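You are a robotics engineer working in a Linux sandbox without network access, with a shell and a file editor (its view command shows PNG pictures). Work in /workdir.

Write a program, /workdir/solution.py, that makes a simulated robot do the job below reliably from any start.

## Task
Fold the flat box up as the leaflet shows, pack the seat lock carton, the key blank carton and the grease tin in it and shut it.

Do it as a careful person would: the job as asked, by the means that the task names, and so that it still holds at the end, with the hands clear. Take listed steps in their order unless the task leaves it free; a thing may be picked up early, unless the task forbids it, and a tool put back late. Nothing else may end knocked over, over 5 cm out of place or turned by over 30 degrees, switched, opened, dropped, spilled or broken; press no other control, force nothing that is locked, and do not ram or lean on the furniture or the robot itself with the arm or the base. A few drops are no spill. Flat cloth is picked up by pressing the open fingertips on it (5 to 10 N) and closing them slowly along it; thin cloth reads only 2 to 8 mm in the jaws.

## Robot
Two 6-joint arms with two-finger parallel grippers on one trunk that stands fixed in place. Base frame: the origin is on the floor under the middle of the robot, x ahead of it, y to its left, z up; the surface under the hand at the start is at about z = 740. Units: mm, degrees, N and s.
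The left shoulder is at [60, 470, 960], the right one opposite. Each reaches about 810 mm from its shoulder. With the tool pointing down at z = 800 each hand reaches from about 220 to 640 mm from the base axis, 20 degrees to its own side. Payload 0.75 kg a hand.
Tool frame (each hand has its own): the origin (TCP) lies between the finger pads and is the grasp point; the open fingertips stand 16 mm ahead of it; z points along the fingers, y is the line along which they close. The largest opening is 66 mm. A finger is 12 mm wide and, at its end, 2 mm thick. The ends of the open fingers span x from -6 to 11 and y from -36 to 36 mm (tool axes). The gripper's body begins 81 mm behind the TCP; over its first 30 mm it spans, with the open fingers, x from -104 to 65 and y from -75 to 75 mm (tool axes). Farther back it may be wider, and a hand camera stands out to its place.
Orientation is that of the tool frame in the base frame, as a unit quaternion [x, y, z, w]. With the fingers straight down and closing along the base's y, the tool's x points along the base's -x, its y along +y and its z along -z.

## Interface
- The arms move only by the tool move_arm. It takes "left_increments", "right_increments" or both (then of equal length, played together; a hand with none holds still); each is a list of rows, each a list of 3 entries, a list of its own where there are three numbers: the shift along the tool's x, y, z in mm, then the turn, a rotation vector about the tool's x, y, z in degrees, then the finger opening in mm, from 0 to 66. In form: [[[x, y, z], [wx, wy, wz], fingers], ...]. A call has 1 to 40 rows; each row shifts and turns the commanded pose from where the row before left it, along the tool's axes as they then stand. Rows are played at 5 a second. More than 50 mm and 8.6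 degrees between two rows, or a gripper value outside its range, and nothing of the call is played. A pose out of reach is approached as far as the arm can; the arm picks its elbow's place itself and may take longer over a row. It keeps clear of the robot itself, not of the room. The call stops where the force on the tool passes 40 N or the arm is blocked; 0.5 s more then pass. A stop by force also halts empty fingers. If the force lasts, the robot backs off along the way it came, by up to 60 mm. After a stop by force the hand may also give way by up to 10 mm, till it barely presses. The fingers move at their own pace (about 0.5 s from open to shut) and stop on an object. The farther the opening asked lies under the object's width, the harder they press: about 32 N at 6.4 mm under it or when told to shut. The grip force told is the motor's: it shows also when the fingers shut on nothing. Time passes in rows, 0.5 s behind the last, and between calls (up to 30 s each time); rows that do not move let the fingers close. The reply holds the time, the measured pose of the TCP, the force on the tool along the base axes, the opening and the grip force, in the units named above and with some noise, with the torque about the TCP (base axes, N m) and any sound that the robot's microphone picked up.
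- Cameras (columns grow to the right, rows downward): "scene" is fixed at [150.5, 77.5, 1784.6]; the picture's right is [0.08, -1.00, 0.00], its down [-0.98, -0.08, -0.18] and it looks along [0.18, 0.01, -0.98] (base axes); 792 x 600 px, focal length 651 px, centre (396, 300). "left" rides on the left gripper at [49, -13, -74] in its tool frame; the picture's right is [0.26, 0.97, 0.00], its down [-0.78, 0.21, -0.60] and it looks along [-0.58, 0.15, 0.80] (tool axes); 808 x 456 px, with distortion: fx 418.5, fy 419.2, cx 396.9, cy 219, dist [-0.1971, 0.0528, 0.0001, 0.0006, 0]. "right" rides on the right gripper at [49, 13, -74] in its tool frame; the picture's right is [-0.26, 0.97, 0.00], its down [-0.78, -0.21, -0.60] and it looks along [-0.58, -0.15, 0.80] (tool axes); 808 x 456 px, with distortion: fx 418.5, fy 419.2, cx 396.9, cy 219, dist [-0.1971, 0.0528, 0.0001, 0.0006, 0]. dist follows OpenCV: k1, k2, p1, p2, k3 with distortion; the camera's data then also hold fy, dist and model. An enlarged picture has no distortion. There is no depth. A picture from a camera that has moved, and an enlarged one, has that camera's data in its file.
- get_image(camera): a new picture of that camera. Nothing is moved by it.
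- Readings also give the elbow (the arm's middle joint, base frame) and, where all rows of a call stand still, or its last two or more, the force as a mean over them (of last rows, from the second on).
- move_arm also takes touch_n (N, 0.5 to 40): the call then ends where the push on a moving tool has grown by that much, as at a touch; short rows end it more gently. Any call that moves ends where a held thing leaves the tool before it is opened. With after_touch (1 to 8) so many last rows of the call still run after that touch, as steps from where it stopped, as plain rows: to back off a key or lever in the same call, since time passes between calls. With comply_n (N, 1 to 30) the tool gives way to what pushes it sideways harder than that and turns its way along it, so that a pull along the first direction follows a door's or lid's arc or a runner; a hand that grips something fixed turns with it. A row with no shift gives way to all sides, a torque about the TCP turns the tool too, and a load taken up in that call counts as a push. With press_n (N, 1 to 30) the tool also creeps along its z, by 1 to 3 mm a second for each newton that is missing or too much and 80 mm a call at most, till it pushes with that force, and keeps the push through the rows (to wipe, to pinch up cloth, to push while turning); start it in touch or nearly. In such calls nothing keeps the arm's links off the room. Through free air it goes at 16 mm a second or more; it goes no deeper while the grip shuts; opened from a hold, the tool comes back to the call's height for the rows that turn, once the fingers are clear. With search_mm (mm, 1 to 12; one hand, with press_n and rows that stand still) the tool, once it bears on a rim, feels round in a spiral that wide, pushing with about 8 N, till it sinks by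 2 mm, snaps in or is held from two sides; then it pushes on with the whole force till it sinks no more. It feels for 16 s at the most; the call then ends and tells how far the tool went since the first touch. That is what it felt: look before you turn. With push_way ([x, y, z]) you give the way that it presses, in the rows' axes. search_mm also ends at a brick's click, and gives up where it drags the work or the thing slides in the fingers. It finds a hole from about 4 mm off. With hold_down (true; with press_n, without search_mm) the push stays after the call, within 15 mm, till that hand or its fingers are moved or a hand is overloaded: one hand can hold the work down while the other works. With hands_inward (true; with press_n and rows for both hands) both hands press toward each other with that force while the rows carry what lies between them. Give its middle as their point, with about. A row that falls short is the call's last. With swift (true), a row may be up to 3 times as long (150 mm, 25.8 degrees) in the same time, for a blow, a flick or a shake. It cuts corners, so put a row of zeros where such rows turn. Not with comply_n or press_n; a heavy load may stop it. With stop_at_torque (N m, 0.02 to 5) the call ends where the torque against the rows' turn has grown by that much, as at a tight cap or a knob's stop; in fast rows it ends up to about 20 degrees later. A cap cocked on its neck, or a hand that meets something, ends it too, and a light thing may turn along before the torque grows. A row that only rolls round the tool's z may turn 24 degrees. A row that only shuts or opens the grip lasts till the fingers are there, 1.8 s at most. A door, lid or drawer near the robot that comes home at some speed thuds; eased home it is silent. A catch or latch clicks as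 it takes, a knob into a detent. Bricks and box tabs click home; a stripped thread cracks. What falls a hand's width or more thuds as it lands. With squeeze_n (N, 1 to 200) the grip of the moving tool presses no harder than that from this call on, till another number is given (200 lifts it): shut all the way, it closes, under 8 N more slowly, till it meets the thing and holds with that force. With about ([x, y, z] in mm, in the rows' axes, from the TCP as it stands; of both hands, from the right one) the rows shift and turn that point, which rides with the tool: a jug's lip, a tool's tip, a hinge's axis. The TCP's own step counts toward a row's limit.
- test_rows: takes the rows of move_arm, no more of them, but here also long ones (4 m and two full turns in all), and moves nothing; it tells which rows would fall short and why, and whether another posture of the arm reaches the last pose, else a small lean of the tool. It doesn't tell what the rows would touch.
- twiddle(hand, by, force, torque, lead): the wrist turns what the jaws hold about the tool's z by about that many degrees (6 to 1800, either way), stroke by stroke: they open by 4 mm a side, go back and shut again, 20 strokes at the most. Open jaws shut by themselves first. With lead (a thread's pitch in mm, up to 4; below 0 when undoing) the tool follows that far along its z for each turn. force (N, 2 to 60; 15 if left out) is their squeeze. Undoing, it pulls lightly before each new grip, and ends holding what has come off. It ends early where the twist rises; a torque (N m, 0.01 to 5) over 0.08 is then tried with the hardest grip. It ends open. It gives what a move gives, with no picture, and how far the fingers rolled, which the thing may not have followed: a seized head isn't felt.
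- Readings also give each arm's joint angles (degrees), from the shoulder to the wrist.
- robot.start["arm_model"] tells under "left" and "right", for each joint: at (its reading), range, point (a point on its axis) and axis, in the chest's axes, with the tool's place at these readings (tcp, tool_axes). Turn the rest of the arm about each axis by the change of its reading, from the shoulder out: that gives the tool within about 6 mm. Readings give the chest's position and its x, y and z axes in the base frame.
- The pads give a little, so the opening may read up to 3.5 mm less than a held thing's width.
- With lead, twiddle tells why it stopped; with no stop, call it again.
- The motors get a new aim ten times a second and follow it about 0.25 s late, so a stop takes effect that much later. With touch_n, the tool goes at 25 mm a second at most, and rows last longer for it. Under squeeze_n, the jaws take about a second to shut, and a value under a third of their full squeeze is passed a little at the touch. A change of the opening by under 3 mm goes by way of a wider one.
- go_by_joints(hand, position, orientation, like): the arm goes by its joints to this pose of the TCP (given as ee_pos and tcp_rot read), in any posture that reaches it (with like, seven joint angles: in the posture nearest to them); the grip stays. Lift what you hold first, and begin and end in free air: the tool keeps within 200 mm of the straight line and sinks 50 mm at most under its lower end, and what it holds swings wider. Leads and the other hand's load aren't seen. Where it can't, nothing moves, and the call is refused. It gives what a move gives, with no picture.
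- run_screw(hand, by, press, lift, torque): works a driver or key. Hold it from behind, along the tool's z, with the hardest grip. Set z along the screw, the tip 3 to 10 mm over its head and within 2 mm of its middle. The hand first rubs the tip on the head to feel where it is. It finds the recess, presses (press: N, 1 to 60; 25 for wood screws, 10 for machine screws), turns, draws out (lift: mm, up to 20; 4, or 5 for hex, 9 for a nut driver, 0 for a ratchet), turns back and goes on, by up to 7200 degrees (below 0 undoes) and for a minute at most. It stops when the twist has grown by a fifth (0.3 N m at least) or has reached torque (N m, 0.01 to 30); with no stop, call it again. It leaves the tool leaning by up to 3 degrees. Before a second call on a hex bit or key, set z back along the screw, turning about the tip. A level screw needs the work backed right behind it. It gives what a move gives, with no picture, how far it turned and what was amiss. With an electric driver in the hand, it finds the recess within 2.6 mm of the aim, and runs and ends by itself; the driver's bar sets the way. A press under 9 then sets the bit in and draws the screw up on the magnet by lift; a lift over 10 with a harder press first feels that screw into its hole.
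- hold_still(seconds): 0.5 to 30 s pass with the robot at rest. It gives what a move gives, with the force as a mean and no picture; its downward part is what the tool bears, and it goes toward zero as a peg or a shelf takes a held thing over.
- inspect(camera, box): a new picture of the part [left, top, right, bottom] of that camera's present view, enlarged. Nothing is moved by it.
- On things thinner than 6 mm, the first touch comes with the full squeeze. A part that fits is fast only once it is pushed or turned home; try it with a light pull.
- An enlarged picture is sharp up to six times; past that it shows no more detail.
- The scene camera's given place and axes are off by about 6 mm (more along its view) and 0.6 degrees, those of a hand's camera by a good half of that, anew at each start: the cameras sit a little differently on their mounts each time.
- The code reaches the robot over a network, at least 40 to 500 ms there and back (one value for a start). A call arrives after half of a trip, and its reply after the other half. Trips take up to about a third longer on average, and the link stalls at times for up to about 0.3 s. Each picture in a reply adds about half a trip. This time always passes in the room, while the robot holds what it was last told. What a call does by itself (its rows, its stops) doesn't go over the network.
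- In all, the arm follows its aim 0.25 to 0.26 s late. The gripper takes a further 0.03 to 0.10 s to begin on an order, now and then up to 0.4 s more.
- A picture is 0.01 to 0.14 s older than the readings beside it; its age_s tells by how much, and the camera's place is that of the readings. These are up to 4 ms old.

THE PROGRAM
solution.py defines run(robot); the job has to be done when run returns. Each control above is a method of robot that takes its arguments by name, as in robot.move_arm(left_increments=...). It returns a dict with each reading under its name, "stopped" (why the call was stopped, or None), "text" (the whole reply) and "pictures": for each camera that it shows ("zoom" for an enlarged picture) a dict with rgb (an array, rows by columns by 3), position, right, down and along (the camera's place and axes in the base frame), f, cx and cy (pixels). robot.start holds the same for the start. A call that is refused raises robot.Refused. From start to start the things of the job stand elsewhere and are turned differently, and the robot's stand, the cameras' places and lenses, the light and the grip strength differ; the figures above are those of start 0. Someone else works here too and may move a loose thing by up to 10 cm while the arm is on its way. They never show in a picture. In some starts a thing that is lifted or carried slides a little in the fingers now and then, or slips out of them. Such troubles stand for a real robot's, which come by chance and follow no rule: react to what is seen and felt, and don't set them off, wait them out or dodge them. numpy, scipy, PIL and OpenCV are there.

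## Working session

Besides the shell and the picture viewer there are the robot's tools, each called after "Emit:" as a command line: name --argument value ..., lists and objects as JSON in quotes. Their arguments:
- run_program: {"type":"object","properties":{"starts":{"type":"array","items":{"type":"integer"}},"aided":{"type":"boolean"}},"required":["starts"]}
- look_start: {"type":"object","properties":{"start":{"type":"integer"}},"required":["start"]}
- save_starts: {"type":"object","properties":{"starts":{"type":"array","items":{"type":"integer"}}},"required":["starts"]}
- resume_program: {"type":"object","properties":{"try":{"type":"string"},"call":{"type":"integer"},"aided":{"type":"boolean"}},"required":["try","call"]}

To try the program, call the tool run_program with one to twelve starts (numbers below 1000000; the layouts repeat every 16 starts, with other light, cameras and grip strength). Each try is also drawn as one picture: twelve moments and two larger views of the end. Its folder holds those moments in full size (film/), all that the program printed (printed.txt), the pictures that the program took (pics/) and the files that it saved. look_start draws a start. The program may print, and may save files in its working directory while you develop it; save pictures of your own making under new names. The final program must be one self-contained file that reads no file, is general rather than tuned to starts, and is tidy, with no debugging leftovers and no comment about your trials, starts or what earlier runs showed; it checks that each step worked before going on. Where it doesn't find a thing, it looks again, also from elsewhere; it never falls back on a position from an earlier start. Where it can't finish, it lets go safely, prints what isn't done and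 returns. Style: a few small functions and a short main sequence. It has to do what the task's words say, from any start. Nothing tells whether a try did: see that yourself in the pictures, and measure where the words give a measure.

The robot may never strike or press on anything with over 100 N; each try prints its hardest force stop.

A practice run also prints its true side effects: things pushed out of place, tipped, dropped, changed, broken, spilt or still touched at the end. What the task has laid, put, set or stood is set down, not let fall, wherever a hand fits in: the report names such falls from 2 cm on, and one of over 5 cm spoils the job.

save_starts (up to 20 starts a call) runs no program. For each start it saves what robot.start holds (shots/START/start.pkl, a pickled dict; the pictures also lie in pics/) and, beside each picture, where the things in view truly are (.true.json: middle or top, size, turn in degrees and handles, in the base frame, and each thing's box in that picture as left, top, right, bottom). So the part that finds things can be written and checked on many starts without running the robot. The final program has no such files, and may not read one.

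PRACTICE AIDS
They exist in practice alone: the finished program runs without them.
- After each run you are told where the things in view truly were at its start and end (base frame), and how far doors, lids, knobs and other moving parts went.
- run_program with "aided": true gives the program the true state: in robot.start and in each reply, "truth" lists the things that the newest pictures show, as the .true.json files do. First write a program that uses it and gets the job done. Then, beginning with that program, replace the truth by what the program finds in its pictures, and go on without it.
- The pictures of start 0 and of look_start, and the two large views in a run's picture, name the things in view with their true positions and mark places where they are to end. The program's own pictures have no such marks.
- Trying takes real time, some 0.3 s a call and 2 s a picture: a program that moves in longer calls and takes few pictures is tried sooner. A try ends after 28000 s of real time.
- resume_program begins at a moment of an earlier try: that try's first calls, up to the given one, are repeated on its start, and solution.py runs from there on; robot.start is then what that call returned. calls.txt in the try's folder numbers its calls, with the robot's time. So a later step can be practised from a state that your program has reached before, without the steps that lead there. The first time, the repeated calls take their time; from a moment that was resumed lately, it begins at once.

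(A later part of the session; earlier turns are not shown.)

```bash
cd /workdir; cat src/e_main.py src/z_dev.py; cat build; cat t9.py t10.py t12.py
```

```text
# ------------------------------------------------------------------------------------------------ the job

class Fold(NamedTuple):
    """An action, where the box lies for it, the angle that a panel must keep after it, and the angles expected."""
    action: object
    y: float
    panel: str
    least: float
    expected: dict


def each_side(action, y, part, least, expected):
    return [Fold(action, y, f"{side} {part}", least, {f"{side} {part}": expected}) for side in SIDES]


WALLS = [*(f"{side} {part}" for part in ("side", "front ear") for side in SIDES), "front", "top", "inner"]
TRAY_FOLDS = [*each_side(raise_side, TRAY_Y, "side", 55, 70),
              *each_side(turn_ear, TRAY_Y, "back ear", 55, 70),
              *each_side(turn_ear, TRAY_Y, "front ear", 55, 70),
              Fold(curl_front, TRAY_Y, "top", 42, {"top": 60}),
              Fold(raise_front, TRAY_Y, "front", 38, {"front": 47}),
              Fold(lock_front, TRAY_Y, "front", 83, dict.fromkeys(WALLS, 90))]
LID_FOLDS = [*each_side(turn_ear, TRAY_Y, "back ear", 80, 90),
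             *each_side(crease_wing, LID_Y, "wing", 80, 92),
             Fold(crease_flap, LID_Y, "flap", 30, {"flap": 44}),
             Fold(raise_back, PACK_Y, "back", 15, {"back": 24})]
SHUTTING = Fold(shut_lid, LID_Y, "lid", 80, {"back": 88, "lid": 90, "flap": 88})
PLACES = {"seat lock carton": (0, 37, 0), "key blank carton": (34, -19, 0), "grease tin": (-33, -17, 90)}  # x, y, yaw


def fold(job, step):
    """Repeats an action, with the box in its place, till the pictures show its panel folded far enough."""
    for attempt in range(4):
        if job.box[step.panel] >= step.least:
            return
        try:
            bring(job, step.y, SLACK * (0.7 if attempt else 1))
            step.action(job, step.panel)
            job.release()
        except Setback as setback:
            print(f"Folding the {step.panel}: {setback}")
            job.withdraw()
        job.look(step.expected)
    if job.box[step.panel] < step.least:
        raise Unfinished(f"the {step.panel} does not stay folded")


def lock(job):
    """Presses on the wall top till both tabs have clicked home. They then hold the front and side walls square."""
    job.locked = set(WALLS)
    job.box = job.box.changed(dict.fromkeys(WALLS, 90.0))
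    for y, force in ((-64.5, 12), (-63.5, 14), (-63, 15)):
        if job.clicks < 2:
            hold_wall_top(job, 25, y, force)
            job.release()
            job.look()


def packed_place(job, item):
    x, y, yaw = PLACES[item.name]
    return item._replace(place=job.box.origin + job.box.axes @ (x, y, CARD), yaw=job.box["yaw"] + yaw)


def pack(job):
    """Sets the items on their places in the box, one by one, till all are seen to lie there."""
    for _ in range(12):
        try:
            bring(job, PACK_Y, 0.7 * SLACK)
            goods = search(job, ITEMS)
            job.look()
            job.packed -= {item.name for item in goods if np.linalg.norm(item.place - packed_place(job, item).place) > 15}
            waiting = [item for item in goods if item.name not in job.packed]
            if not waiting:
                return
            item, goals = waiting[0], [packed_place(job, waiting[0])]
            if plan_transfer(job, item, goals):
                transfer(job, item, goals)
                job.packed.add(item.name)
            else:
                transfer(job, item, free_spots(job, next(job.survey()).from_above(), item, PACK_Y))
        except Setback as setback:
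            print(f"Packing: {setback}")
            job.withdraw()
    raise Unfinished("the goods do not go into the box")


def run(robot):
    job = Job(robot)
    try:
        calibrate(job)
        make_room(job, TRAY_Y)
        for step in TRAY_FOLDS:
            fold(job, step)
        lock(job)
        for step in LID_FOLDS:
            fold(job, step)
        pack(job)
        fold(job, SHUTTING)
        job.park()
        print("The box is folded, packed and shut.")
    except (Unfinished, Setback, robot.Refused) as reason:
        job.withdraw()
        missing = [f"the {item.name} is not packed" for item in ITEMS if item.name not in job.packed]
        print(f"Not done ({reason}):", ", ".join(["the box is not folded"] * (not job.locked) + missing
                                                 + ["the lid is not shut"]))


# ================================================================ development wrapper
import pickle, base64, time, traceback
np.set_printoptions(precision=1, suppress=True, linewidth=220)
SHORT={'flat box':'box','flat box inner wall':'inner','flat box wall top':'top','flat box front wall':'front','flat box back wall':'back','flat box lid':'lid','flat box lid flap':'flap'}
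DEV=dict(track=[],calls=0,log={},snaps={},job=None,T=None,brief=[],peek=False,stop=None)
LOG=[]
def say(*a): LOG.append(' '.join(map(str,a)))
def true_box(truth,lid):
    T={t['name']:t for t in truth}
    if 'flat box' not in T: return None
    flip=abs((T['flat box']['yaw']+180)%360-180)>90
    names=dict(SHORT)
    for a,n in (('left','far' if flip else 'near'),('right','near' if flip else 'far')):
        for k,v in (('side','side'),('front ear','front ear'),('back ear','back ear'),('lid wing','wing')): names[f'flat box {a} {k}']=n+' '+v
    T={names.get(k,k):t for k,t in T.items()}; l=-1 if flip else 1
    P={'front':(0,-69.1),'back':(0,69.2),'far side':(81.5,0),'near side':(-81.5,0)}
    if abs(T.get('back',{}).get('now',9))<3: P['lid']=(0,116.2)
    if abs(T.get('front',{}).get('now',9))<3: P['top']=(0,-116); P['inner']=(0,-122.9)
    A=[(0,0)];Q=[T['box']['centre'][:2]]
    for k,v in P.items():
        if k in T: A.append((v[0],v[1]*l)); Q.append(T[k]['pivot'][:2])
    A=np.array(A,float)@[1,1j]; Q=np.array(Q,float)@[1,1j]
    z=((Q-Q.mean())*np.conj(A-A.mean())).sum()+3000*np.exp(1j*np.radians(T['box']['yaw']+180*flip)); z/=abs(z); c=Q.mean()-z*A.mean()
    return dict(x=c.real,y=c.imag,yaw=np.degrees(np.angle(z)),tilt=T['box'].get('tilt',0),**{k:t['now'] for k,t in T.items() if 'now' in t and k in PANELS})
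def abbr(k): return ''.join(w[0] for w in k.split()).upper() if ' ' in k else k
def show(t,box=None):
    if not t: return 'no truth'
    s=f"({t['x']:.0f},{t['y']:.0f},{t['yaw']:.1f})"+(f" tilt{t['tilt']:.0f}" if t['tilt']>1 else '')
    if box: s+=f" err({box['x']-t['x']:.1f},{box['y']-t['y']:.1f},{box['yaw']-t['yaw']:.1f})"
    return s+' '+' '.join(f"{abbr(k)}{t[k]:.0f}"+(f"/{box[k]:.0f}" if box and abs(box[k]-t[k])>2.5 else '') for k in PANELS if k in t and (abs(t[k])>1.5 or (box and box[k]>2)))
class Proxy:
    def __init__(s,robot): s.r=robot; s.start=robot.start; s.Refused=robot.Refused
    def __getattr__(s,name):
        if name.startswith('_'): raise AttributeError(name)
        def call(**kw):
            r=getattr(s.r,name)(**kw); DEV['calls']+=1; DEV['clock']=r.get('clock') or DEV.get('clock')
            if r.get('pictures'):
                DEV['log'][DEV['calls']]={k:({c:{a:b for a,b in p.items() if a!='rgb'} for c,p in v.items()} if k=='pictures' else v) for k,v in r.items()}; DEV['log'][DEV['calls']]['reading']={k:v for k,v in DEV['job'].reading.items() if k not in ('pictures','truth','text')}
                if 'truth' in r and ('zoom' in r['pictures'] or 'scene' in r['pictures']): DEV['T']=true_box(r['truth'],1) or DEV['T']
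            if name=='move_arm':
                DEV['track'].append((DEV['calls'],list(kw),DEV.get('act'),[(a.joints,a.heading,a.bias,a.inverse(*a.commanded),a.inverse(*a.read(r)),a.way.force,r[a.name+'_wrist_force'],a.unsure) for a in DEV['job'].arms]))
                for l in r['text'].split('\n'):
                    if not l.startswith(('left_','right_','clock','chest','left joints','right joints','stops so far')) and l.strip(): say('  NOTE',DEV['calls'],l[:200])
            return r
        return call
def wrap(owner,name,before=None,after=None):
    f=getattr(owner,name) if owner else globals()[name]
    def g(*a,**k):
        if before: before(*a,**k)
        r=f(*a,**k)
        if after: after(r,*a,**k)
        return r
    g.__name__=name
    setattr(owner,name,g) if owner else globals().__setitem__(name,g)
def state(job):
    return dict(arms=[{k:(tuple(v) if k=='way' else v) for k,v in a.__dict__.items()} for a in job.arms],stand=job.stand.error,scene=(job.scene[0].shape,tuple(job.scene[1])),
                box=job.box and (job.box.lid,job.box.state),locked=job.locked,packed=set(job.packed),holder=job.holder and job.holder.name,hold_way=job.hold_way and tuple(job.hold_way),calls=DEV['calls'],
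                extra={k:v for k,v in job.__dict__.items() if k not in ('arms','stand','scene','box','locked','packed','holder','hold_way','robot','reading')})
def snap(job,tag):
    DEV['snaps'][DEV['calls'],tag]=pickle.dumps(state(job))
def restore(job,s):
    for a,d in zip(job.arms,s['arms']): a.__dict__.update(d); a.way=Way(*d['way']); a.opening=d.get('opening',a.way.width)
    job.clicks=2*bool(s['locked'])
    job.stand.error=s['stand']; job.scene=(np.zeros(s['scene'][0],np.uint8),Camera(*s['scene'][1])); job.box=s['box'] and Box(*s['box']); job.locked=s['locked']; job.packed=set(s['packed'])
    job.holder=next((a for a in job.arms if a.name==s['holder']),None); job.hold_way=s['hold_way'] and Way(*s['hold_way']); DEV['calls']=s['calls']; job.__dict__.update(s['extra'])
_init=Job.__init__
def init(job,robot):
    if RESUME: robot.start=dict(robot.start,pictures={'scene':dict(rgb=None,f=1,cx=0,cy=0,position=[0,0,0],right=X,down=Y,along=Z)})
    _init(job,robot); DEV['job']=job
    if RESUME:
        S=[(t,pickle.loads(base64.b64decode(b))) for t,b in RESUME]
        restore(job,min(S,key=lambda ts:abs(ts[0]-robot.start['clock'])+sum(abs(d['joints']-a.joints).sum() for d,a in zip(ts[1]['arms'],job.arms)))[1])
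        DEV['resumed']=DEV['calls']
        if job.locked: TRAY_FOLDS.clear()
        DEV['skip']=True
Job.__init__=init
if RESUME: calibrate=lambda job:None
_room=make_room
def make_room(job,y):
    if not DEV.pop('skip',False): say('  room',DEV['calls']); _room(job,y)
_print=print
def print(*a,**k): say('PRINT',DEV['calls'],*a); _print(DEV['calls'],*a,**k)
def looked(r,job,*a,**k):
    DEV['last']=show(DEV['T'],job.box) if DEV['T'] else show(dict(job.box.state,tilt=0)); say('  look',DEV['calls'],'hold' if job.holder else '',DEV['last'])
wrap(Job,'look',lambda job,expected=None,**k:DEV['log'].__setitem__(('look',DEV['calls']),(state(job),expected)),looked)
def begin(job,step=None):
    name=step.panel if step else 'goods'; DEV['t0']=DEV['calls']; DEV['act']=getattr(step,'action',pack).__name__; DEV['tries']=0
    if DEV['stop'] and DEV['stop']==(getattr(step,'action',pack).__name__,name)[:len(DEV['stop'])]: raise Unfinished('dev stop')
    say('==',DEV['calls'],getattr(step,'action',pack).__name__,name)
def done(r,job,step=None):
    if DEV['calls']>DEV['t0']:
        k=step.panel if isinstance(step,Fold) else None; T=DEV['T'] or {}
        DEV['brief'].append((f"{abbr(k)}={T.get(k,-1):.0f}/{job.box[k]:.0f}" if k else 'packed')+(f"+{T.get('inner',-1):.0f}" if k=='top' else '')+(f"x{DEV['tries']}" if DEV['tries']>1 else ''))
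wrap(None,'fold',begin,done); wrap(None,'pack',begin,done)
def brought(job,y,*a): snap(job,'bring'); DEV['tries']+=1; say('  bring',DEV['calls'])
wrap(None,'bring',brought)
def calibrated(r,job):
    say('cal',DEV['calls'],show(DEV['T'],job.box))
    for m in (job.stand,*job.arms): say(m.name,m.error)
wrap(None,'calibrate',None,calibrated)
for _n in ('slide','drag'): wrap(None,_n,lambda job,*a,_n=_n:(say('  '+_n,DEV['calls'],job.box.origin[:2],round(job.box['yaw']),*([a[0].name] if _n=='drag' else [])),DEV['brief'].append(_n)))
wrap(None,'lock',lambda job:DEV.update(act='lock'),lambda r,job:DEV['brief'].append(f"clicks{job.clicks}:{(DEV['T'] or {}).get('top',-1):.0f}+{(DEV['T'] or {}).get('inner',-1):.0f}"))
wrap(None,'transfer',lambda job,item,goals:say('  transfer',DEV['calls'],item.name,item.place,round(item.yaw),'->',[g.place for g in goals]),lambda r,job,item,goals:DEV['brief'].append(item.name[:4]))
wrap(Leaf,'meeting',lambda leaf,press:press>leaf.press and (say('  slip',DEV['calls']),DEV['brief'].append('slip')))
wrap(Job,'withdraw',lambda job:DEV['brief'].append('SETBACK@%d'%DEV['calls']))
def worked(r,job,paths,carrying=False):
    if any(np.any(w.force) for ways in paths.values() for w in ways) and DEV['peek'] and (DEV['peek'] is True or DEV.get('act') in DEV['peek']):
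        rd=job.reading; o=''
        for arm in paths:
            p=arm.true_pose(arm.inverse(*arm.read(rd)),arm.error)[0]; o+=f" {arm.name[0]} e{p-arm.way.place} F{np.round(rd[arm.name+'_wrist_force'])} w{rd[arm.name+'_width']:.0f}/{rd[arm.name+'_grip_force']:.0f}"
        job.close_up(); say('     ',DEV['calls'],o,'|',show(DEV['T']))
def hands(job,paths,carrying=False):
    n=max(len(v) for v in paths.values())
    for i in range(n):
        w=[paths[a][min(i,len(paths[a])-1)] if a in paths else a.way for a in job.arms]
        if np.linalg.norm(w[0].place-w[1].place)<260:
            g=handsep(w[0][:3],w[1][:3])
            if g[0]<4: say('  NEAR',DEV['calls'],g); DEV['brief'].append(f'NEAR{g[0]:.0f}'); break
wrap(Rig,'play',hands if CHECK else None,worked)
_run=run
def run(robot):
    DEV.update(OPTIONS)
    try: globals().get('experiment',_run)(Proxy(robot))
    except Exception: traceback.print_exc(file=__import__('sys').stdout)
    finally:
        if not OFFLINE: pickle.dump(dict(log=DEV['log'],snaps=DEV['snaps'],track=DEV['track']),open('dev.pkl','wb'))
        if not OFFLINE: open('log.txt','w').write('\n'.join(LOG))
        _print('BRIEF',DEV['calls'],f'cpu{time.process_time():.0f}',DEV.get('clock'),' '.join(DEV['brief']),'|',DEV.get('last'))
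#!/usr/bin/env python3
"""./build final | ./build dev [peek] [stop=action[,panel]] [resume=RUN:CALL] [exp=file] [check]"""
import sys,glob,pickle,base64,os
os.chdir('/workdir'); a=dict((x.split('=',1)+[True])[:2] for x in sys.argv[1:])
s=''.join(open(f).read() for f in sorted(glob.glob('src/[a-y]_*.py')))
if 'final' not in a:
    res=None
    if 'resume' in a:
        res=[]
        for rc in a['resume'].split(','):
            run,call=rc.split(':'); d=glob.glob(f'runs/{run}*')[0]; snaps=pickle.load(open(d+'/dev.pkl','rb'))['snaps']
            key=max(k for k in snaps if k[0]<=int(call)); t=[float(l.split()[1]) for l in open(d+'/calls.txt') if l.split()[0]==str(key[0])][0]
            res.append((t,base64.b64encode(snaps[key]).decode())); print('resume',os.path.basename(d),key,t)
    opt=dict(peek=a.get('peek',False),stop=tuple(a['stop'].split(',')) if 'stop' in a else None)
    s+=f"\nRESUME={res!r}\nOPTIONS={opt!r}\nCHECK={'check' in a}\nOFFLINE=False\n"+open('col.py').read().split('def panel_frames')[0]+open('src/z_dev.py').read()
    if 'exp' in a: s+=open(a['exp']).read()
open(a.get('out','solution.py'),'w').write(s)
exec(open('dv.py').read())
R=Run(sys.argv[1]); ims=[]
for c in map(int,sys.argv[2].split(',')):
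    c=min(R.calls,key=lambda x:abs(x-c)); im=cv2.imread(R.file[c]); 
    if len(sys.argv)>5:
        l,t,r,b=map(float,sys.argv[5].split(',')); h,w=im.shape[:2]; im=im[int(t*h):int(b*h),int(l*w):int(r*w)].copy()
    cv2.putText(im,str(c),(5,25),0,.8,(0,0,255),2); ims.append(im)
print(im.shape); sheet(ims,int(sys.argv[3]),float(sys.argv[4]))
exec(open('dv.py').read())
np.set_printoptions(precision=1,suppress=True,linewidth=250)
def dump(name,a,b):
  R=Run(name); j=R.job_at(a)
  for c,kw,act,arms in R.D['track']:
    if a<=c<=b:
      o=''
      for k in (0,1):
        if ('left','right')[k]+'_increments' in kw:
            jn,h,bias,cmd,meas,f,F,uns=arms[k]; A=j.arms[k]
            p=A.true_pose(jn,A.error)[0]; o+=f" {'lr'[k]} p{np.round(p).astype(int)} e{A.true_pose(meas,A.error)[0]-p} f{np.round(f)} F{np.round(F)}"
      print(c,o)
for s in sys.argv[1:]:
    n,a,b=s.split(':'); dump(n,int(a),int(b)); print()
exec(open('dv.py').read())
for name in sys.argv[1:]:
    R=Run(name); last={}
    for c in R.calls:
        for t in R.log[c].get('truth',[]):
            if t['name'].startswith('flat box '): continue
            p=np.array(t.get('centre') or t.get('top'))
            if t['name'] not in last or np.linalg.norm(p-last[t['name']][0])>(3 if 'box' not in t['name'] else 25): print(name,t['name'],last.get(t['name'],(0,0))[1],c,p,t.get('yaw'))
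            last[t['name']]=p,c
```

```bash
cd /workdir; cat src/b_vision.py
```

```text
# ------------------------------------------------------------------------------------------------- the box
# Box axes: the origin is on the table under the middle of the base, x points away from the robot and y
# toward the lid. With the lid on the robot's right they are a mirror image, and the arms swap roles.

CARD = 2.8
SIDES = {"far": 1, "near": -1}


class Panel(NamedTuple):
    parent: str
    pivot: tuple
    axis: np.ndarray
    outline: list


def both_halves(half):
    return half + [(-x, y) for x, y in reversed(half)]


def one_half(points, sign):
    return [(sign * x, y) for x, y in points][::sign]


PANELS = {
    "base": Panel(None, (0, 0), X, both_halves([(81.5, -69.1), (81.5, 69.2)])),
    "front": Panel("base", (0, -69.1), -X, both_halves([(83.2, -116), (83.2, -69.1)])),
    "top": Panel("front", (0, -116), -X, both_halves([(79, -122.9), (79, -116)])),
    "inner": Panel("top", (0, -122.9), -X,
                   both_halves([(26, -167), (28, -170.3), (60, -170.3), (62, -167), (76, -167), (79, -122.9)])),
    "back": Panel("base", (0, 69.2), X, both_halves([(81.5, 69.2), (81.5, 116.2)])),
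    "lid": Panel("back", (0, 116.2), X, both_halves([(77.8, 116.2), (77.8, 244)])),
    "flap": Panel("lid", (0, 244), X, both_halves([(72, 244), (60.6, 282.6)])),
}
for _name, _sign in SIDES.items():
    PANELS[_name + " side"] = Panel("base", (81.5 * _sign, 0), -_sign * Y, one_half(
        [(81.5, -66.3), (128.5, -66.3), (128.5, 66.3), (81.5, 66.3)], _sign))
    PANELS[_name + " front ear"] = Panel(_name + " side", (0, -65.7), -X, one_half(
        [(84.6, -125), (117, -125), (126.8, -105.5), (126.8, -65.7), (84.6, -65.7)], _sign))
    PANELS[_name + " back ear"] = Panel(_name + " side", (0, 65.7), X, one_half(
        [(84.6, 65.7), (126.8, 65.7), (126.8, 100.6), (117, 120.2), (84.6, 120.2)], _sign))
    PANELS[_name + " wing"] = Panel("lid", (76.9 * _sign, 0), -_sign * Y, one_half(
        [(76.9, 122.8), (84, 123.7), (92.4, 128.8), (101, 137.6), (108.5, 149.5), (116, 165), (116, 222.3),
         (76.9, 237)], _sign))


def rim_samples():
    """Points along all panels' rims: their panel, place, outward normal and whether the card is cut there."""
    samples = []
    for index, (name, panel) in enumerate(PANELS.items()):
        hinged = [other for other in PANELS.values() if other.parent and (other is panel or other.parent == name)]
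        corners = np.c_[panel.outline, np.zeros(len(panel.outline))]
        for start, end in zip(corners, np.roll(corners, -1, 0)):
            length, along = np.linalg.norm(end - start), unit(end - start)
            for distance in np.linspace(2, length - 2, int(length / 5) + 1) if length > 5 else ():
                point = start + distance * along
                cut = all(np.linalg.norm(np.cross(point - (*other.pivot, 0), other.axis)) > 1.5 for other in hinged)
                samples.append((index, point, np.cross(along, Z), cut))
    return [np.array(column) for column in zip(*samples)]


RIM_PANEL, RIM_POINT, RIM_NORMAL, RIM_CUT = rim_samples()


class Box:
    """Where the box lies (x, y, yaw), on which side its lid is, and how far each panel is folded."""

    def __init__(self, lid, state):
        self.lid, self.state = lid, state
        self.origin = np.array([self["x"], self["y"], TABLE])
        self.axes = turn(self["yaw"] * Z) @ np.diag([1.0, lid, 1.0])
        frames = {None: (self.axes, self.origin)}
        for name, panel in PANELS.items():
            axes, shift = frames[panel.parent]
            fold, pivot = turn(self[name] * panel.axis), np.array([*panel.pivot, CARD / 2])
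            frames[name] = axes @ fold, shift + axes @ (pivot - fold @ pivot)
        self.turns, self.shifts = (np.array(column) for column in zip(*list(frames.values())[1:]))

    def __getitem__(self, name):
        return self.state.get(name, 0.0)

    def changed(self, changes):
        return Box(self.lid, {**self.state, **changes})

    def world(self, way):
        """A way given in box axes, in the base frame."""
        return Way(self.origin + self.axes @ way.place, self.axes @ way.axes @ np.diag([1, self.lid, 1]),
                   way.width, self.axes @ way.force, self.origin + self.axes @ way.point)

    def rim(self, level=CARD / 2, chosen=slice(None)):
        """The rim samples at a level within the card: places, outward normals and their panels' normals."""
        turns = self.turns[RIM_PANEL[chosen]]
        faces = turns[:, :, 2]
        places = np.einsum("nij,nj->ni", turns, RIM_POINT[chosen]) + self.shifts[RIM_PANEL[chosen]]
        return places + np.reshape(level, (-1, 1)) * faces, np.einsum("nij,nj->ni", turns, RIM_NORMAL[chosen]), faces

    def slabs(self):
        """The corners of each panel."""
        return [np.array([(*corner, level) for corner in panel.outline for level in (0, CARD)]) @ axes.T + shift
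                for panel, axes, shift in zip(PANELS.values(), self.turns, self.shifts)]


# ------------------------------------------------------------------------------------------------ pictures

class Camera(NamedTuple):
    """A pinhole camera; its axes are right, down and along."""
    place: np.ndarray
    axes: np.ndarray
    focal: float
    centre: np.ndarray

    def project(self, points):
        local = (points - self.place) @ self.axes
        return self.centre + self.focal * local[..., :2] / np.maximum(local[..., 2:], 10)

    def on_plane(self, pixels, height):
        """Where the rays through these pixels meet a level plane."""
        rays = np.concatenate([pixels - self.centre, np.full((*pixels.shape[:-1], 1), self.focal)], -1) @ self.axes.T
        return self.place + rays * (height - self.place[2]) / rays[..., 2:]


def sample(image, pixels):
    pixels = pixels.astype(np.float32)
    return cv2.remap(image, pixels[..., 0], pixels[..., 1], cv2.INTER_LINEAR)


def disc(radius):
    return cv2.getStructuringElement(cv2.MORPH_ELLIPSE, (2 * int(radius) + 1,) * 2)


def grown(mask, radius):
    return ndimage.distance_transform_edt(~mask) <= radius


def pinhole(picture):
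    """A picture of the robot as colours and a camera without distortion."""
    axes = Rotation.from_matrix(np.stack([picture[name] for name in ("right", "down", "along")], 1)).as_matrix()
    rgb, focal, centre = picture["rgb"], picture["f"], np.array([picture["cx"], picture["cy"]]) - 0.5
    if "dist" in picture:
        lens = np.array([[focal, 0, centre[0]], [0, picture["fy"], centre[1]], [0, 0, 1]])
        focal = 0.9 * focal
        ideal = np.array([[focal, 0, centre[0]], [0, focal, centre[1]], [0, 0, 1]])
        rgb = cv2.undistort(rgb, lens, np.array(picture["dist"], float), None, ideal)
    return rgb, Camera(np.array(picture["position"], float), axes, focal, centre)


class View:
    """A picture, with the colour measures that tell card, table, goods and robot apart."""

    def __init__(self, rgb, camera):
        self.rgb, self.camera = rgb, camera
        self.pixel = (camera.place[2] - TABLE) / camera.focal / max(0.5, -camera.axes[2, 2])  # mm on the table
        self.red, self.green, self.blue = cv2.split(np.log(cv2.GaussianBlur(np.float32(rgb), (0, 0), 0.8) + 4))
        self.tan = self.red - self.blue
        shade = np.percentile(self.red, 85) - self.red
        pink = self.red - 2 * self.green + self.blue  # alike for card and table
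        self.goods = {"red": (pink - np.median(pink[shade < 0.65]) > 0.2) & (self.red - self.green > 0.2),
                      "blue": self.tan < -0.5,
                      "yellow": (self.green - self.blue > 0.62) & (self.red - self.green < 0.4)}
        goods = cv2.morphologyEx(np.any(list(self.goods.values()), 0).astype(np.uint8), cv2.MORPH_OPEN, disc(1))
        grey = self.tan < np.percentile(self.tan[shade < 0.65], 30) + 0.05
        robot = (shade > np.where(grey, 0.65, 1.2)) & (goods == 0)
        self.robot = cv2.dilate(cv2.morphologyEx(robot.astype(np.uint8), cv2.MORPH_OPEN, disc(3)), disc(3)) > 0
        self.clear = ~self.robot & (cv2.dilate(goods, disc(3)) == 0)

    def from_above(self):
        """The table as this camera would show it if it looked straight down, at 4 mm a pixel."""
        place = self.camera.place
        camera = Camera(place, np.stack([-Y, -X, -Z], 1), (place[2] - TABLE) / 4, (np.array([640, 760]) - place[1::-1]) / 4)
        pixels = np.moveaxis(np.mgrid[:170, :320][::-1], 0, -1)
        smooth = cv2.GaussianBlur(self.rgb, (0, 0), max(0.3, 1.2 / self.pixel))
        return View(sample(smooth, self.camera.project(camera.on_plane(pixels, TABLE))), camera)

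    def covered(self, solids):
        """The pixels that some convex solids cover."""
        mask = np.zeros(self.tan.shape, np.uint8)
        for corners in solids:
            cv2.fillConvexPoly(mask, cv2.convexHull(np.int32(16 * self.camera.project(corners))), 1, shift=4)
        return mask > 0

    def cardness(self, box):
        """From 1 on card to -1 on the table, whose colour is taken from round the box; 0 where it is hidden."""
        inside = self.covered(box.slabs())
        ring = grown(inside, 50 / self.pixel) & ~inside & self.clear
        level = np.percentile(self.tan[ring if ring.any() else self.clear], 40)
        return np.float32(np.clip((self.tan - level - 0.11) / 0.06, -1, 1) * self.clear)

    def flutes(self):
        """High along the dark cut edges of raised card."""
        lines = cv2.morphologyEx(self.red, cv2.MORPH_BLACKHAT, disc(max(2, 3 / self.pixel)))
        lines = cv2.GaussianBlur(lines, (0, 0), 1.2 / self.pixel)
        return np.float32((np.clip(lines / 0.2, 0, 1) - 0.25) * self.clear)


def locate(views, box, swing):
    """Searches the table for the box's outline, turned by up to `swing`. Gives the best match and its share."""
    tops = [view.from_above() for view in views]
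    maps = [cv2.copyMakeBorder(top.cardness(box), *[80] * 4, cv2.BORDER_CONSTANT) for top in tops]
    shifts = 4.0 * np.stack([np.mgrid[80:-81:-1, 80:-81:-1][axis] for axis in (0, 1)], -1)
    best = -np.inf, box
    for spin in np.arange(-swing, swing + 1, 3):
        guess = box.changed({"yaw": box["yaw"] + spin})
        score = area = 0
        for top, cardness in zip(tops, maps):
            inside = top.covered(guess.slabs())
            score = score + cv2.matchTemplate(cardness, np.float32(2.0 * inside - grown(inside, 6)), cv2.TM_CCORR)
            area += grown(inside, 6).sum()
        score = score / area - 2e-4 * (np.linalg.norm(shifts, axis=-1) + 2 * abs(spin)) * (swing < 90)
        if score.max() > best[0]:
            x, y = guess.origin[:2] + shifts.reshape(-1, 2)[score.argmax()]
            best = score.max(), guess.changed({"x": x, "y": y})
    return best[1], best[0]


def find_folds(views, box, expected):
    """Searches the angles of some panels: first on the way to those expected, then each by itself."""
    maps = [(view, view.cardness(box), view.flutes()) for view in views]

    def match(guess, names):
        cut = RIM_CUT & np.isin(RIM_PANEL, [i for i, (name, panel) in enumerate(PANELS.items())
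                                            if name in names or panel.parent in names])
        (places, normals, _), slabs = guess.rim(chosen=cut), guess.slabs()
        total = 0
        for view, cardness, flutes in maps:
            facing = np.clip((unit(view.camera.place - places) * normals).sum(1), 0, 1)
            total += cardness[view.covered(slabs)].sum() * view.pixel ** 2
            total += 30 * facing @ sample(flutes, view.camera.project(places)[None])[0]
        return total

    found = max((box.changed({name: box[name] + share * (angle - box[name]) for name, angle in expected.items()})
                 for share in np.arange(0, 1.4, 0.05)), key=lambda guess: match(guess, expected))
    for name in expected:
        found = max((found.changed({name: max(0.0, found[name] + change)}) for change in range(-24, 25, 3)),
                    key=lambda guess: match(guess, [name]) - 3 * abs(guess[name] - found[name]))
    return found


class Edges(NamedTuple):
    """Where a picture shows some of the box's rim samples, measured across the rim."""
    chosen: np.ndarray
    levels: np.ndarray
    pixels: np.ndarray
    normals: np.ndarray

    def misses(self, camera, box):
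        return ((camera.project(box.rim(self.levels, self.chosen)[0]) - self.pixels) * self.normals).sum(1)


def find_edges(view, box, reach):
    """Looks up to `reach` pixels to either side of the box's outline for the step from card to table."""
    places, normals, faces = box.rim()
    sight = view.camera.place - places
    levels = CARD * (((sight * faces).sum(1) > 0) != ((sight * normals).sum(1) > 0))
    places = box.rim(levels)[0]
    pixels = view.camera.project(places)
    across = unit(view.camera.project(places + np.cross(faces, normals)) - pixels)[:, ::-1] * [1, -1]
    inside = np.float32(view.covered(box.slabs()))
    before, behind = sample(inside, pixels + np.array([-2, 2])[:, None, None] * across)
    across *= np.sign(before - behind)[:, None]
    outer = (abs(before - behind) > 0.5) & (sample(inside, (pixels + 7 * across)[None])[0] == 0)

    offsets = np.arange(-reach - 5, reach + 6)
    probes = pixels[:, None] + offsets[:, None] * across[:, None]
    steps = ndimage.correlate1d(sample(view.tan, probes), np.array([1, 1, 1, 1, 0, -1, -1, -1, -1]) / 4)[:, 4:-4]
    clear = ndimage.minimum_filter1d(sample(np.float32(view.clear), probes), 9)[:, 5:-5] > 0.9
    left, middle, right = steps[:, :-2], steps[:, 1:-1], steps[:, 2:]
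    peaks = (middle >= left) & (middle > right) & (middle > 0.08) & clear
    best = np.arange(len(pixels)), (peaks * np.minimum(middle, 0.3) * (1 - 0.4 * abs(offsets[5:-5]) / reach)).argmax(1)
    found = offsets[5:-5][best[1]] + 0.5 * ((left - right) / (left - 2 * middle + right - 1e-9))[best]
    chosen = np.flatnonzero(outer & peaks.any(1))
    return Edges(chosen, levels[chosen], (pixels + found[:, None] * across)[chosen], across[chosen])


def fit_box(views, box, loose):
    """Fits the box's place and its loose panels to its outline. Also gives how many rim samples agree."""
    names = ["x", "y", "yaw", *loose]
    start = np.array([box[name] for name in names])
    doubt = np.array([8, 8, 3] + [3] * len(loose))
    for reach in (10, 5, 2.5):
        found = [(view, find_edges(view, box, int(reach / view.pixel) + 1)) for view in views]

        def misses(values):
            guess = box.changed(dict(zip(names, values)))
            return np.concatenate([edges.misses(view.camera, guess) * view.pixel * weight
                                   for (view, edges), weight in zip(found, (1, 0.4, 0.4))] + [(values - start) / doubt])

        fit = least_squares(misses, [box[name] for name in names], loss="cauchy", f_scale=reach / 4, xtol=1e-4)
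        box = box.changed(dict(zip(names, fit.x)))
    return box, (abs(fit.fun[:-len(names)]) < 1).sum()


# --------------------------------------------------------------------------------------------- calibration

class Stand:
    """The mount of the scene camera."""
    name = "scene"
    DOUBT = np.array([4, 4, 8, .5, .5, .5])

    def __init__(self):
        self.error = np.zeros(6)

    def true_camera(self, told, reading, error):
        return told._replace(place=told.place + error[:3], axes=turn(error[3:]) @ told.axes)


class Shot(View):
    """A view from a camera on the stand or on an arm, placed by what is known of that mount's errors."""

    def __init__(self, mount, picture, reading):
        rgb, self.told = pinhole(picture)
        self.mount, self.reading = mount, reading
        super().__init__(rgb, self.camera_for(mount.error))

    def camera_for(self, error):
        return self.mount.true_camera(self.told, self.reading, error)


def adjust(sightings, box, scale):
    """Fits the mounts' errors and the blank's place to the edges seen in some shots."""
    mounts = list(dict.fromkeys(shot.mount for shot in sightings))
    splits = np.cumsum([len(mount.error) for mount in mounts])

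    def unpack(values):
        *errors, place = np.split(values, splits)
        return dict(zip(mounts, errors)), box.changed(dict(zip(("x", "y", "yaw"), place)))

    def misses(values):
        errors, guess = unpack(values)
        seen = np.concatenate([edges.misses(shot.camera_for(errors[shot.mount]), guess)
                               for shot, edges in sightings.items()])
        return np.concatenate([np.arctan(seen / scale) * scale] + [3 * errors[m] / m.DOUBT for m in mounts])

    start = np.concatenate([mount.error for mount in mounts] + [[box["x"], box["y"], box["yaw"]]])
    errors, box = unpack(least_squares(misses, start, max_nfev=8, x_scale="jac").x)
    for shot in sightings:
        shot.mount.error = errors[shot.mount]
        shot.camera = shot.camera_for(shot.mount.error)
    return box


# --------------------------------------------------------------------------------------------------- goods

class Item(NamedTuple):
    """One of the things to pack; where it is, its place is the middle of its underside."""
    name: str
    colour: str
    size: tuple
    place: np.ndarray = None
    yaw: float = 0.0

    @property
    def round(self):
        return self.size[0] == self.size[1]

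    def corners(self):
        ring = np.transpose(cos_sin(np.arange(0, 360, 15))) if self.round else product((-1, 1), repeat=2)
        corners = np.array([(x / 2, y / 2, z) for x, y in ring for z in (0, 1)]) * self.size
        return corners @ turn(self.yaw * Z).T + self.place


ITEMS = (Item("seat lock carton", "blue", (85, 42, 22)), Item("key blank carton", "yellow", (62, 34, 18)),
         Item("grease tin", "red", (44, 44, 20)))


def find_item(view, item):
    """The item as it best fits the largest patch of its colour within reach, or None."""
    mask = cv2.morphologyEx(np.uint8(view.goods[item.colour]), cv2.MORPH_OPEN, disc(0.7 / view.pixel))
    mask = cv2.morphologyEx(mask, cv2.MORPH_CLOSE, disc(max(1, 7 / view.pixel)))
    patches = [hull[:, 0] for hull in map(cv2.convexHull, cv2.findContours(mask, cv2.RETR_EXTERNAL, 1)[0])]
    grounds = [np.float32(view.camera.on_plane(patch, TABLE + item.size[2] / 2)[:, :2]) for patch in patches]
    areas = [cv2.contourArea(ground) * (abs(ground.mean(0) - (450, 0)) < (330, 640)).all() for ground in grounds]
    if max(areas, default=0) < 0.3 * item.size[0] * item.size[1]:
        return None
    patch, (middle, _, slant) = patches[np.argmax(areas)], cv2.minAreaRect(grounds[np.argmax(areas)])
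    ways = np.transpose(cos_sin(np.arange(0, 360, 10)))
    hidden = sample(np.float32(view.robot), (patch[(patch @ ways.T).argmax(0)] + 3 * ways)[None])[0]

    def beyond(values):
        outline = view.camera.project(item._replace(place=values[:3], yaw=values[3]).corners())
        return ((outline @ ways.T).max(0) - (patch @ ways.T).max(0) - values[4]) * view.pixel

    def misses(values):
        """Glare and whatever lies in front take away from the patch, so it may fall short of the outline."""
        gaps = beyond(values)
        gaps = np.where(gaps > 0, np.arctan(gaps) * (1 - 0.6 * hidden), gaps)
        return np.r_[gaps, (values[2] - TABLE) / 3, values[4] - 0.7]

    fit = min((least_squares(misses, [*middle, TABLE, yaw, 0], loss="soft_l1") for yaw in (slant, slant + 90)),
              key=lambda fit: fit.cost)
    agrees = np.mean(abs(beyond(fit.x)) < 1 + view.pixel) > 0.55 and beyond(fit.x).min() > -5
    return item._replace(place=fit.x[:3], yaw=fit.x[3]) if agrees else None
```

```bash
cd /workdir; ls runs | tail -8; for s in 6 3 1 10 14; do echo "=== $s"; awk '/== .* lock_front/{p=1} p{print; n++} n>13{exit}' runs/059_start$s/log.txt | cut -c1-230; done
```

```text
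058_start4
058_start5
059_start1
059_start10
059_start14
059_start2
059_start3
059_start6
=== 6
== 279 lock_front front
  bring 279
      283  l e[4.7 1.2 1.1] F[-2.  3.  7.] w66/0 | (393,9,0.7) front47 top24 inner16 FS64 FFE70 FBE71 NS71 NFE71 NBE70
      285  l e[ 1.  -0.4  0.8] F[-8.  5. 11.] w65/0 | (393,6,-1.1) front44 top24 inner16 FS59 FFE70 FBE69 NS87 NFE83 NBE66
      287  l e[ 1.6 -1.4  3.3] F[-10.   8.  17.] w65/0 | (394,4,-0.9) front44 top24 inner16 FS60 FFE70 FBE68 NS86 NFE83 NBE66
      289  l e[ 5.4  7.  -4.7] F[2. 2. 9.] w46/0 | (396,-6,-0.0) tilt6 front41 top24 back6 FS88 FFE84 FBE48 NS85 NFE81 NBE55
      291  l e[ 3.   3.3 -3.2] F[-6.  7. 13.] w29/0 | (397,-11,0.0) front40 FS92 FFE88 FBE50 NS72 NFE72 NBE55
  look 293 hold (397,-11,0.0) err(4.7,-0.0,0.2) front40 FS92 FFE88/66 FBE50 NS72 NFE72/75 NBE55/71
PRINT 293 Folding the front: the box has moved
  look 299  (398,-12,0.0) err(4.3,-0.4,-0.0) front40 top24/40 inner16/0 FFE70 NFE71 NBE55/71
  bring 299
  room 299
  look 306  (398,-12,0.0) err(4.2,-0.4,-0.0) front40 top24/40 inner16/0 FFE70 NFE71 NBE55/71
  drag 306 [402.2 -12.5] 0 left
=== 3
== 302 lock_front front
  bring 302
      306  l e[4.9 0.5 1. ] F[-3.  4.  8.] w66/0 | (392,19,1.3) front47 top24 inner19 FS61 FFE70 FBE70 NS71 NFE70 NBE70
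      308  l e[1.1 0.3 0.9] F[-8.  6. 10.] w66/0 | (391,15,-1.0) front43 top24 inner19 FS55 FFE70 FBE66 NS87 NFE83 NBE64
      310  l e[4.1 2.8 0.1] F[-5.  5. 11.] w65/0 | (391,10,-3.1) tilt2 front43 top24 inner19 back2 FS61 FFE70 FBE56 NS88 NFE84 NBE60
      312  l e[ 2.   6.3 -6.2] F[2. 1. 7.] w46/0 | (390,-1,-0.3) tilt6 front42 back6 FS82 FFE77 FBE46 NS83 NFE79 NBE50
      314  l e[ -1.7   4.4 -10.2] F[-5.  4.  5.] w30/0 | (390,-2,-0.3) front41 FS65 FFE70 FBE54 NS72 NFE70 NBE55
  look 316 hold (390,-2,-0.3) err(2.6,-2.2,0.2) front41/34 FS65 FFE70/43 FBE54 NS72 NFE70/51 NBE55/71
PRINT 316 Folding the front: the box has moved
  look 322  (390,-2,-0.2) err(2.5,-2.2,0.2) front41/34 top24/51 inner19/0 FFE70 NFE70/66 NBE55/71
  bring 322
  room 322
  look 329  (390,-2,-0.2) err(2.4,-2.2,0.2) front41/34 top24/51 inner19/0 FFE70 NFE70/66 NBE55/71
  drag 329 [392.   -4.2] 0 left
=== 1
== 302 lock_front front
  bring 302
      306  l e[3.2 1.1 0.7] F[-5.  6.  9.] w66/0 | (388,10,1.6) front46 top29 inner22 FS65 FFE70 FBE70 NS73 NFE72 NBE70
      308  l e[-1.   0.9 -0.9] F[-7.  5.  9.] w65/0 | (387,10,1.4) front44 top29 inner22 FS65 FFE70 FBE70 NS92 NFE88 NBE67
      310  l e[-0.2 -0.2  1.3] F[-8.  6. 15.] w65/0 | (387,8,0.7) front44 top29 inner22 FS66 FFE70 FBE68 NS92 NFE88 NBE66
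      312  l e[4.8 3.3 1.4] F[ 2.  2. 14.] w45/0 | (388,8,0.9) front41 top29 inner22 FS85 FFE81 FBE65 NS84 NFE80 NBE70
      314  l e[4.9 3.3 2. ] F[-8. 10. 18.] w28/0 | (388,4,0.5) front41 top29 inner22 FS92 FFE88 FBE64 NS90 NFE87 NBE69
  look 316 hold (389,4,0.6) err(5.5,1.0,-0.0) front41/38 top29/53 inner22/0 FS92 FFE88/85 FBE64/72 NS90/88 NFE87/81 NBE69/76
      320  r e[ 0.8 -0.6 -2.3] F[-7. -8.  3.] w45/0 l e[5.8 1.7 2.2] F[-2.  6. 13.] w28/0 | (389,2,0.5) front85 top49 inner30 FS92 FFE90 FBE64 NS91 NFE89 NBE69
      322  r e[ 1.4 -1.3 -3.4] F[-7. -9.  3.] w45/0 l e[5.9 1.6 2.3] F[-1.  2. 13.] w28/0 | (389,2,0.5) front90 top65 inner39 FS92 FFE90 FBE63 NS91 NFE90 NBE69
      324  r e[ 2.8 -2.2 -0.8] F[ -8. -12.   6.] w35/1 | (389,2,0.4) front90 top78 inner50 FS92 FFE90 FBE63 NS91 NFE90 NBE68
  NOTE 325 stopped in row 3 (right hand): the held thing left the tool; the commanded pose is now the measured one
      327  l e[5.5 3.3 1.2] F[ 4.  0. 10.] w29/0 r e[-0.6 -4.  -7.9] F[-1. -2.  6.] w25/13 | (389,-0,0.0) front90 top95 inner62 FS92 FFE90 FBE58 NS92 NFE90 NBE64
      328  r e[-0.6 -4.  -7.9] F[-1. -2.  6.] w25/13 | (389,-0,0.0) front90 top95 inner62 FS92 FFE90 FBE58 NS92 NFE90 NBE64
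=== 10
== 342 lock_front front
  bring 342
      346  r e[ 1.  -0.2  0.3] F[-5. -4.  8.] w66/0 | (385,-14,-1.3) front47 top30 inner21 FS66 FFE71 FBE71 NS72 NFE72 NBE73
      348  r e[-1.4 -0.2 -1.3] F[-8. -4.  8.] w66/0 | (385,-14,-0.9) front44 top30 inner21 FS66 FFE71 FBE71 NS90 NFE86 NBE70
      350  r e[-1.5  0.8  0.9] F[-10.  -5.  17.] w65/0 | (386,-13,-0.8) front44 top30 inner21 FS68 FFE71 FBE71 NS89 NFE86 NBE70
      352  r e[ 3.4 -2.2  1.5] F[ 4. -0. 10.] w45/0 | (386,-13,-1.0) front41 top30 inner21 FS84 FFE80 FBE69 NS83 NFE79 NBE73
      354  r e[ 4.4 -2.4  2.7] F[-8. -9. 21.] w28/0 | (387,-11,-0.7) front40 top30 inner21 FS92 FFE88 FBE71 NS88 NFE84 NBE75
  look 356 hold (387,-11,-0.7) err(7.5,1.1,0.2) front40 top30/50 inner21/0 FS92 FFE88/84 FBE71 NS88 NFE84/80 NBE75/71
      360  l e[ 1.2  2.9 -2.6] F[-8. 10.  3.] w45/0 r e[ 5.7 -0.8  3.2] F[-2. -5. 14.] w28/0 | (388,-9,-0.7) front81 top53 inner31 FS92 FFE89 FBE70 NS88 NFE89 NBE75
      362  l e[ 1.4  3.9 -2.2] F[-8. 10.  4.] w45/0 r e[ 5.5 -0.7  3.1] F[-2. -4. 14.] w28/0 | (388,-9,-0.7) front90 top67 inner39 FS92 FFE90 FBE70 NS88 NFE90 NBE75
      364  l e[ 2.1  3.8 -1.4] F[-9. 11.  4.] w35/0 | (388,-9,-0.7) front90 top84 inner47 FS92 FFE90 FBE70 NS89 NFE90 NBE75
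  NOTE 365 stopped in row 3 (left hand): the held thing left the tool; the commanded pose is now the measured one
      367  l e[-1.1  1.5 -5.8] F[-1.  2.  9.] w25/14 r e[ 5.6 -1.3  2.8] F[ 7.  2. 10.] w30/0 | (389,-9,-0.7) front90 top97 inner60 FS92 FFE90 FBE70 NS91 NFE90 NBE73
      368  l e[-1.1  1.5 -5.8] F[-1.  2.  9.] w25/14 | (389,-9,-0.7) front90 top97 inner60 FS92 FFE90 FBE70 NS91 NFE90 NBE73
=== 14
== 446 lock_front front
  bring 446
      450  r e[ 2.1  0.  -0.5] F[-4. -5.  8.] w66/0 | (390,-24,-3.2) front47 top34 inner15 FS66 FFE71 FBE69 NS69 NFE72 NBE70
      452  r e[ 0.1 -0.2 -3. ] F[-4. -3.  6.] w66/0 | (389,-23,-3.1) front44 top34 inner15 FS66 FFE71 FBE69 NS88 NFE85 NBE66
      454  r e[ 0.1  0.1 -1. ] F[-5. -4. 13.] w65/0 | (390,-23,-3.0) front44 top34 inner15 FS67 FFE70 FBE69 NS88 NFE84 NBE67
      456  r e[ 4.6 -4.9 -1.1] F[ 2. -2. 10.] w45/0 | (392,-21,-4.2) front41 top34 inner15 FS84 FFE80 FBE63 NS82 NFE77 NBE66
      458  r e[ 3.7 -3.4 -0.6] F[-7. -8. 15.] w29/0 | (394,-13,-4.6) tilt4 front40 top34 inner15 back4 FS90 FFE87 FBE63 NS86 NFE82 NBE66
  look 460 hold (394,-13,-4.6) tilt4 err(6.5,-1.1,-0.5) front40 top34/50 inner15/0 back4/0 FS90 FFE87/77 FBE63 NS86/82 NFE82 NBE66/78
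      464  l e[ 0.4  2.1 -3. ] F[-9.  9.  3.] w45/0 r e[ 4.  -1.8 -0.6] F[-6. -4. 13.] w29/0 | (394,-12,-4.6) front90 top56 inner20 FS92 FFE90 FBE60 NS88 NFE90 NBE63
      466  l e[ 2.3  2.6 -1.5] F[-8. 10.  5.] w45/0 r e[ 3.9 -1.5 -0.4] F[-4. -4. 12.] w29/0 | (394,-12,-4.6) front90 top72 inner34 FS92 FFE90 FBE60 NS88 NFE90 NBE63
      468  l e[ 2.8  2.2 -0.9] F[-9. 10.  4.] w35/0 | (394,-12,-4.6) front90 top93 inner37 FS92 FFE90 FBE61 NS90 NFE90 NBE62
      470  l e[ 1.8  2.2 -2.6] F[-6.  7. 16.] w25/12 | (394,-12,-4.6) front90 top98 inner58 FS92 FFE90 FBE61 NS90 NFE90 NBE62
      472  l e[2.2 0.8 7.2] F[-6.  8. 27.] w27/16 | (394,-12,-4.6) front90 top98 inner59 FS92 FFE90 FBE61 NS90 NFE90 NBE62
      474  l e[2.3 1.7 7.2] F[-5.  7.  4.] w19/13 | (394,-12,-4.6) front90 top77 inner90 FS92 FFE90 FBE62 NS90 NFE90 NBE62
```

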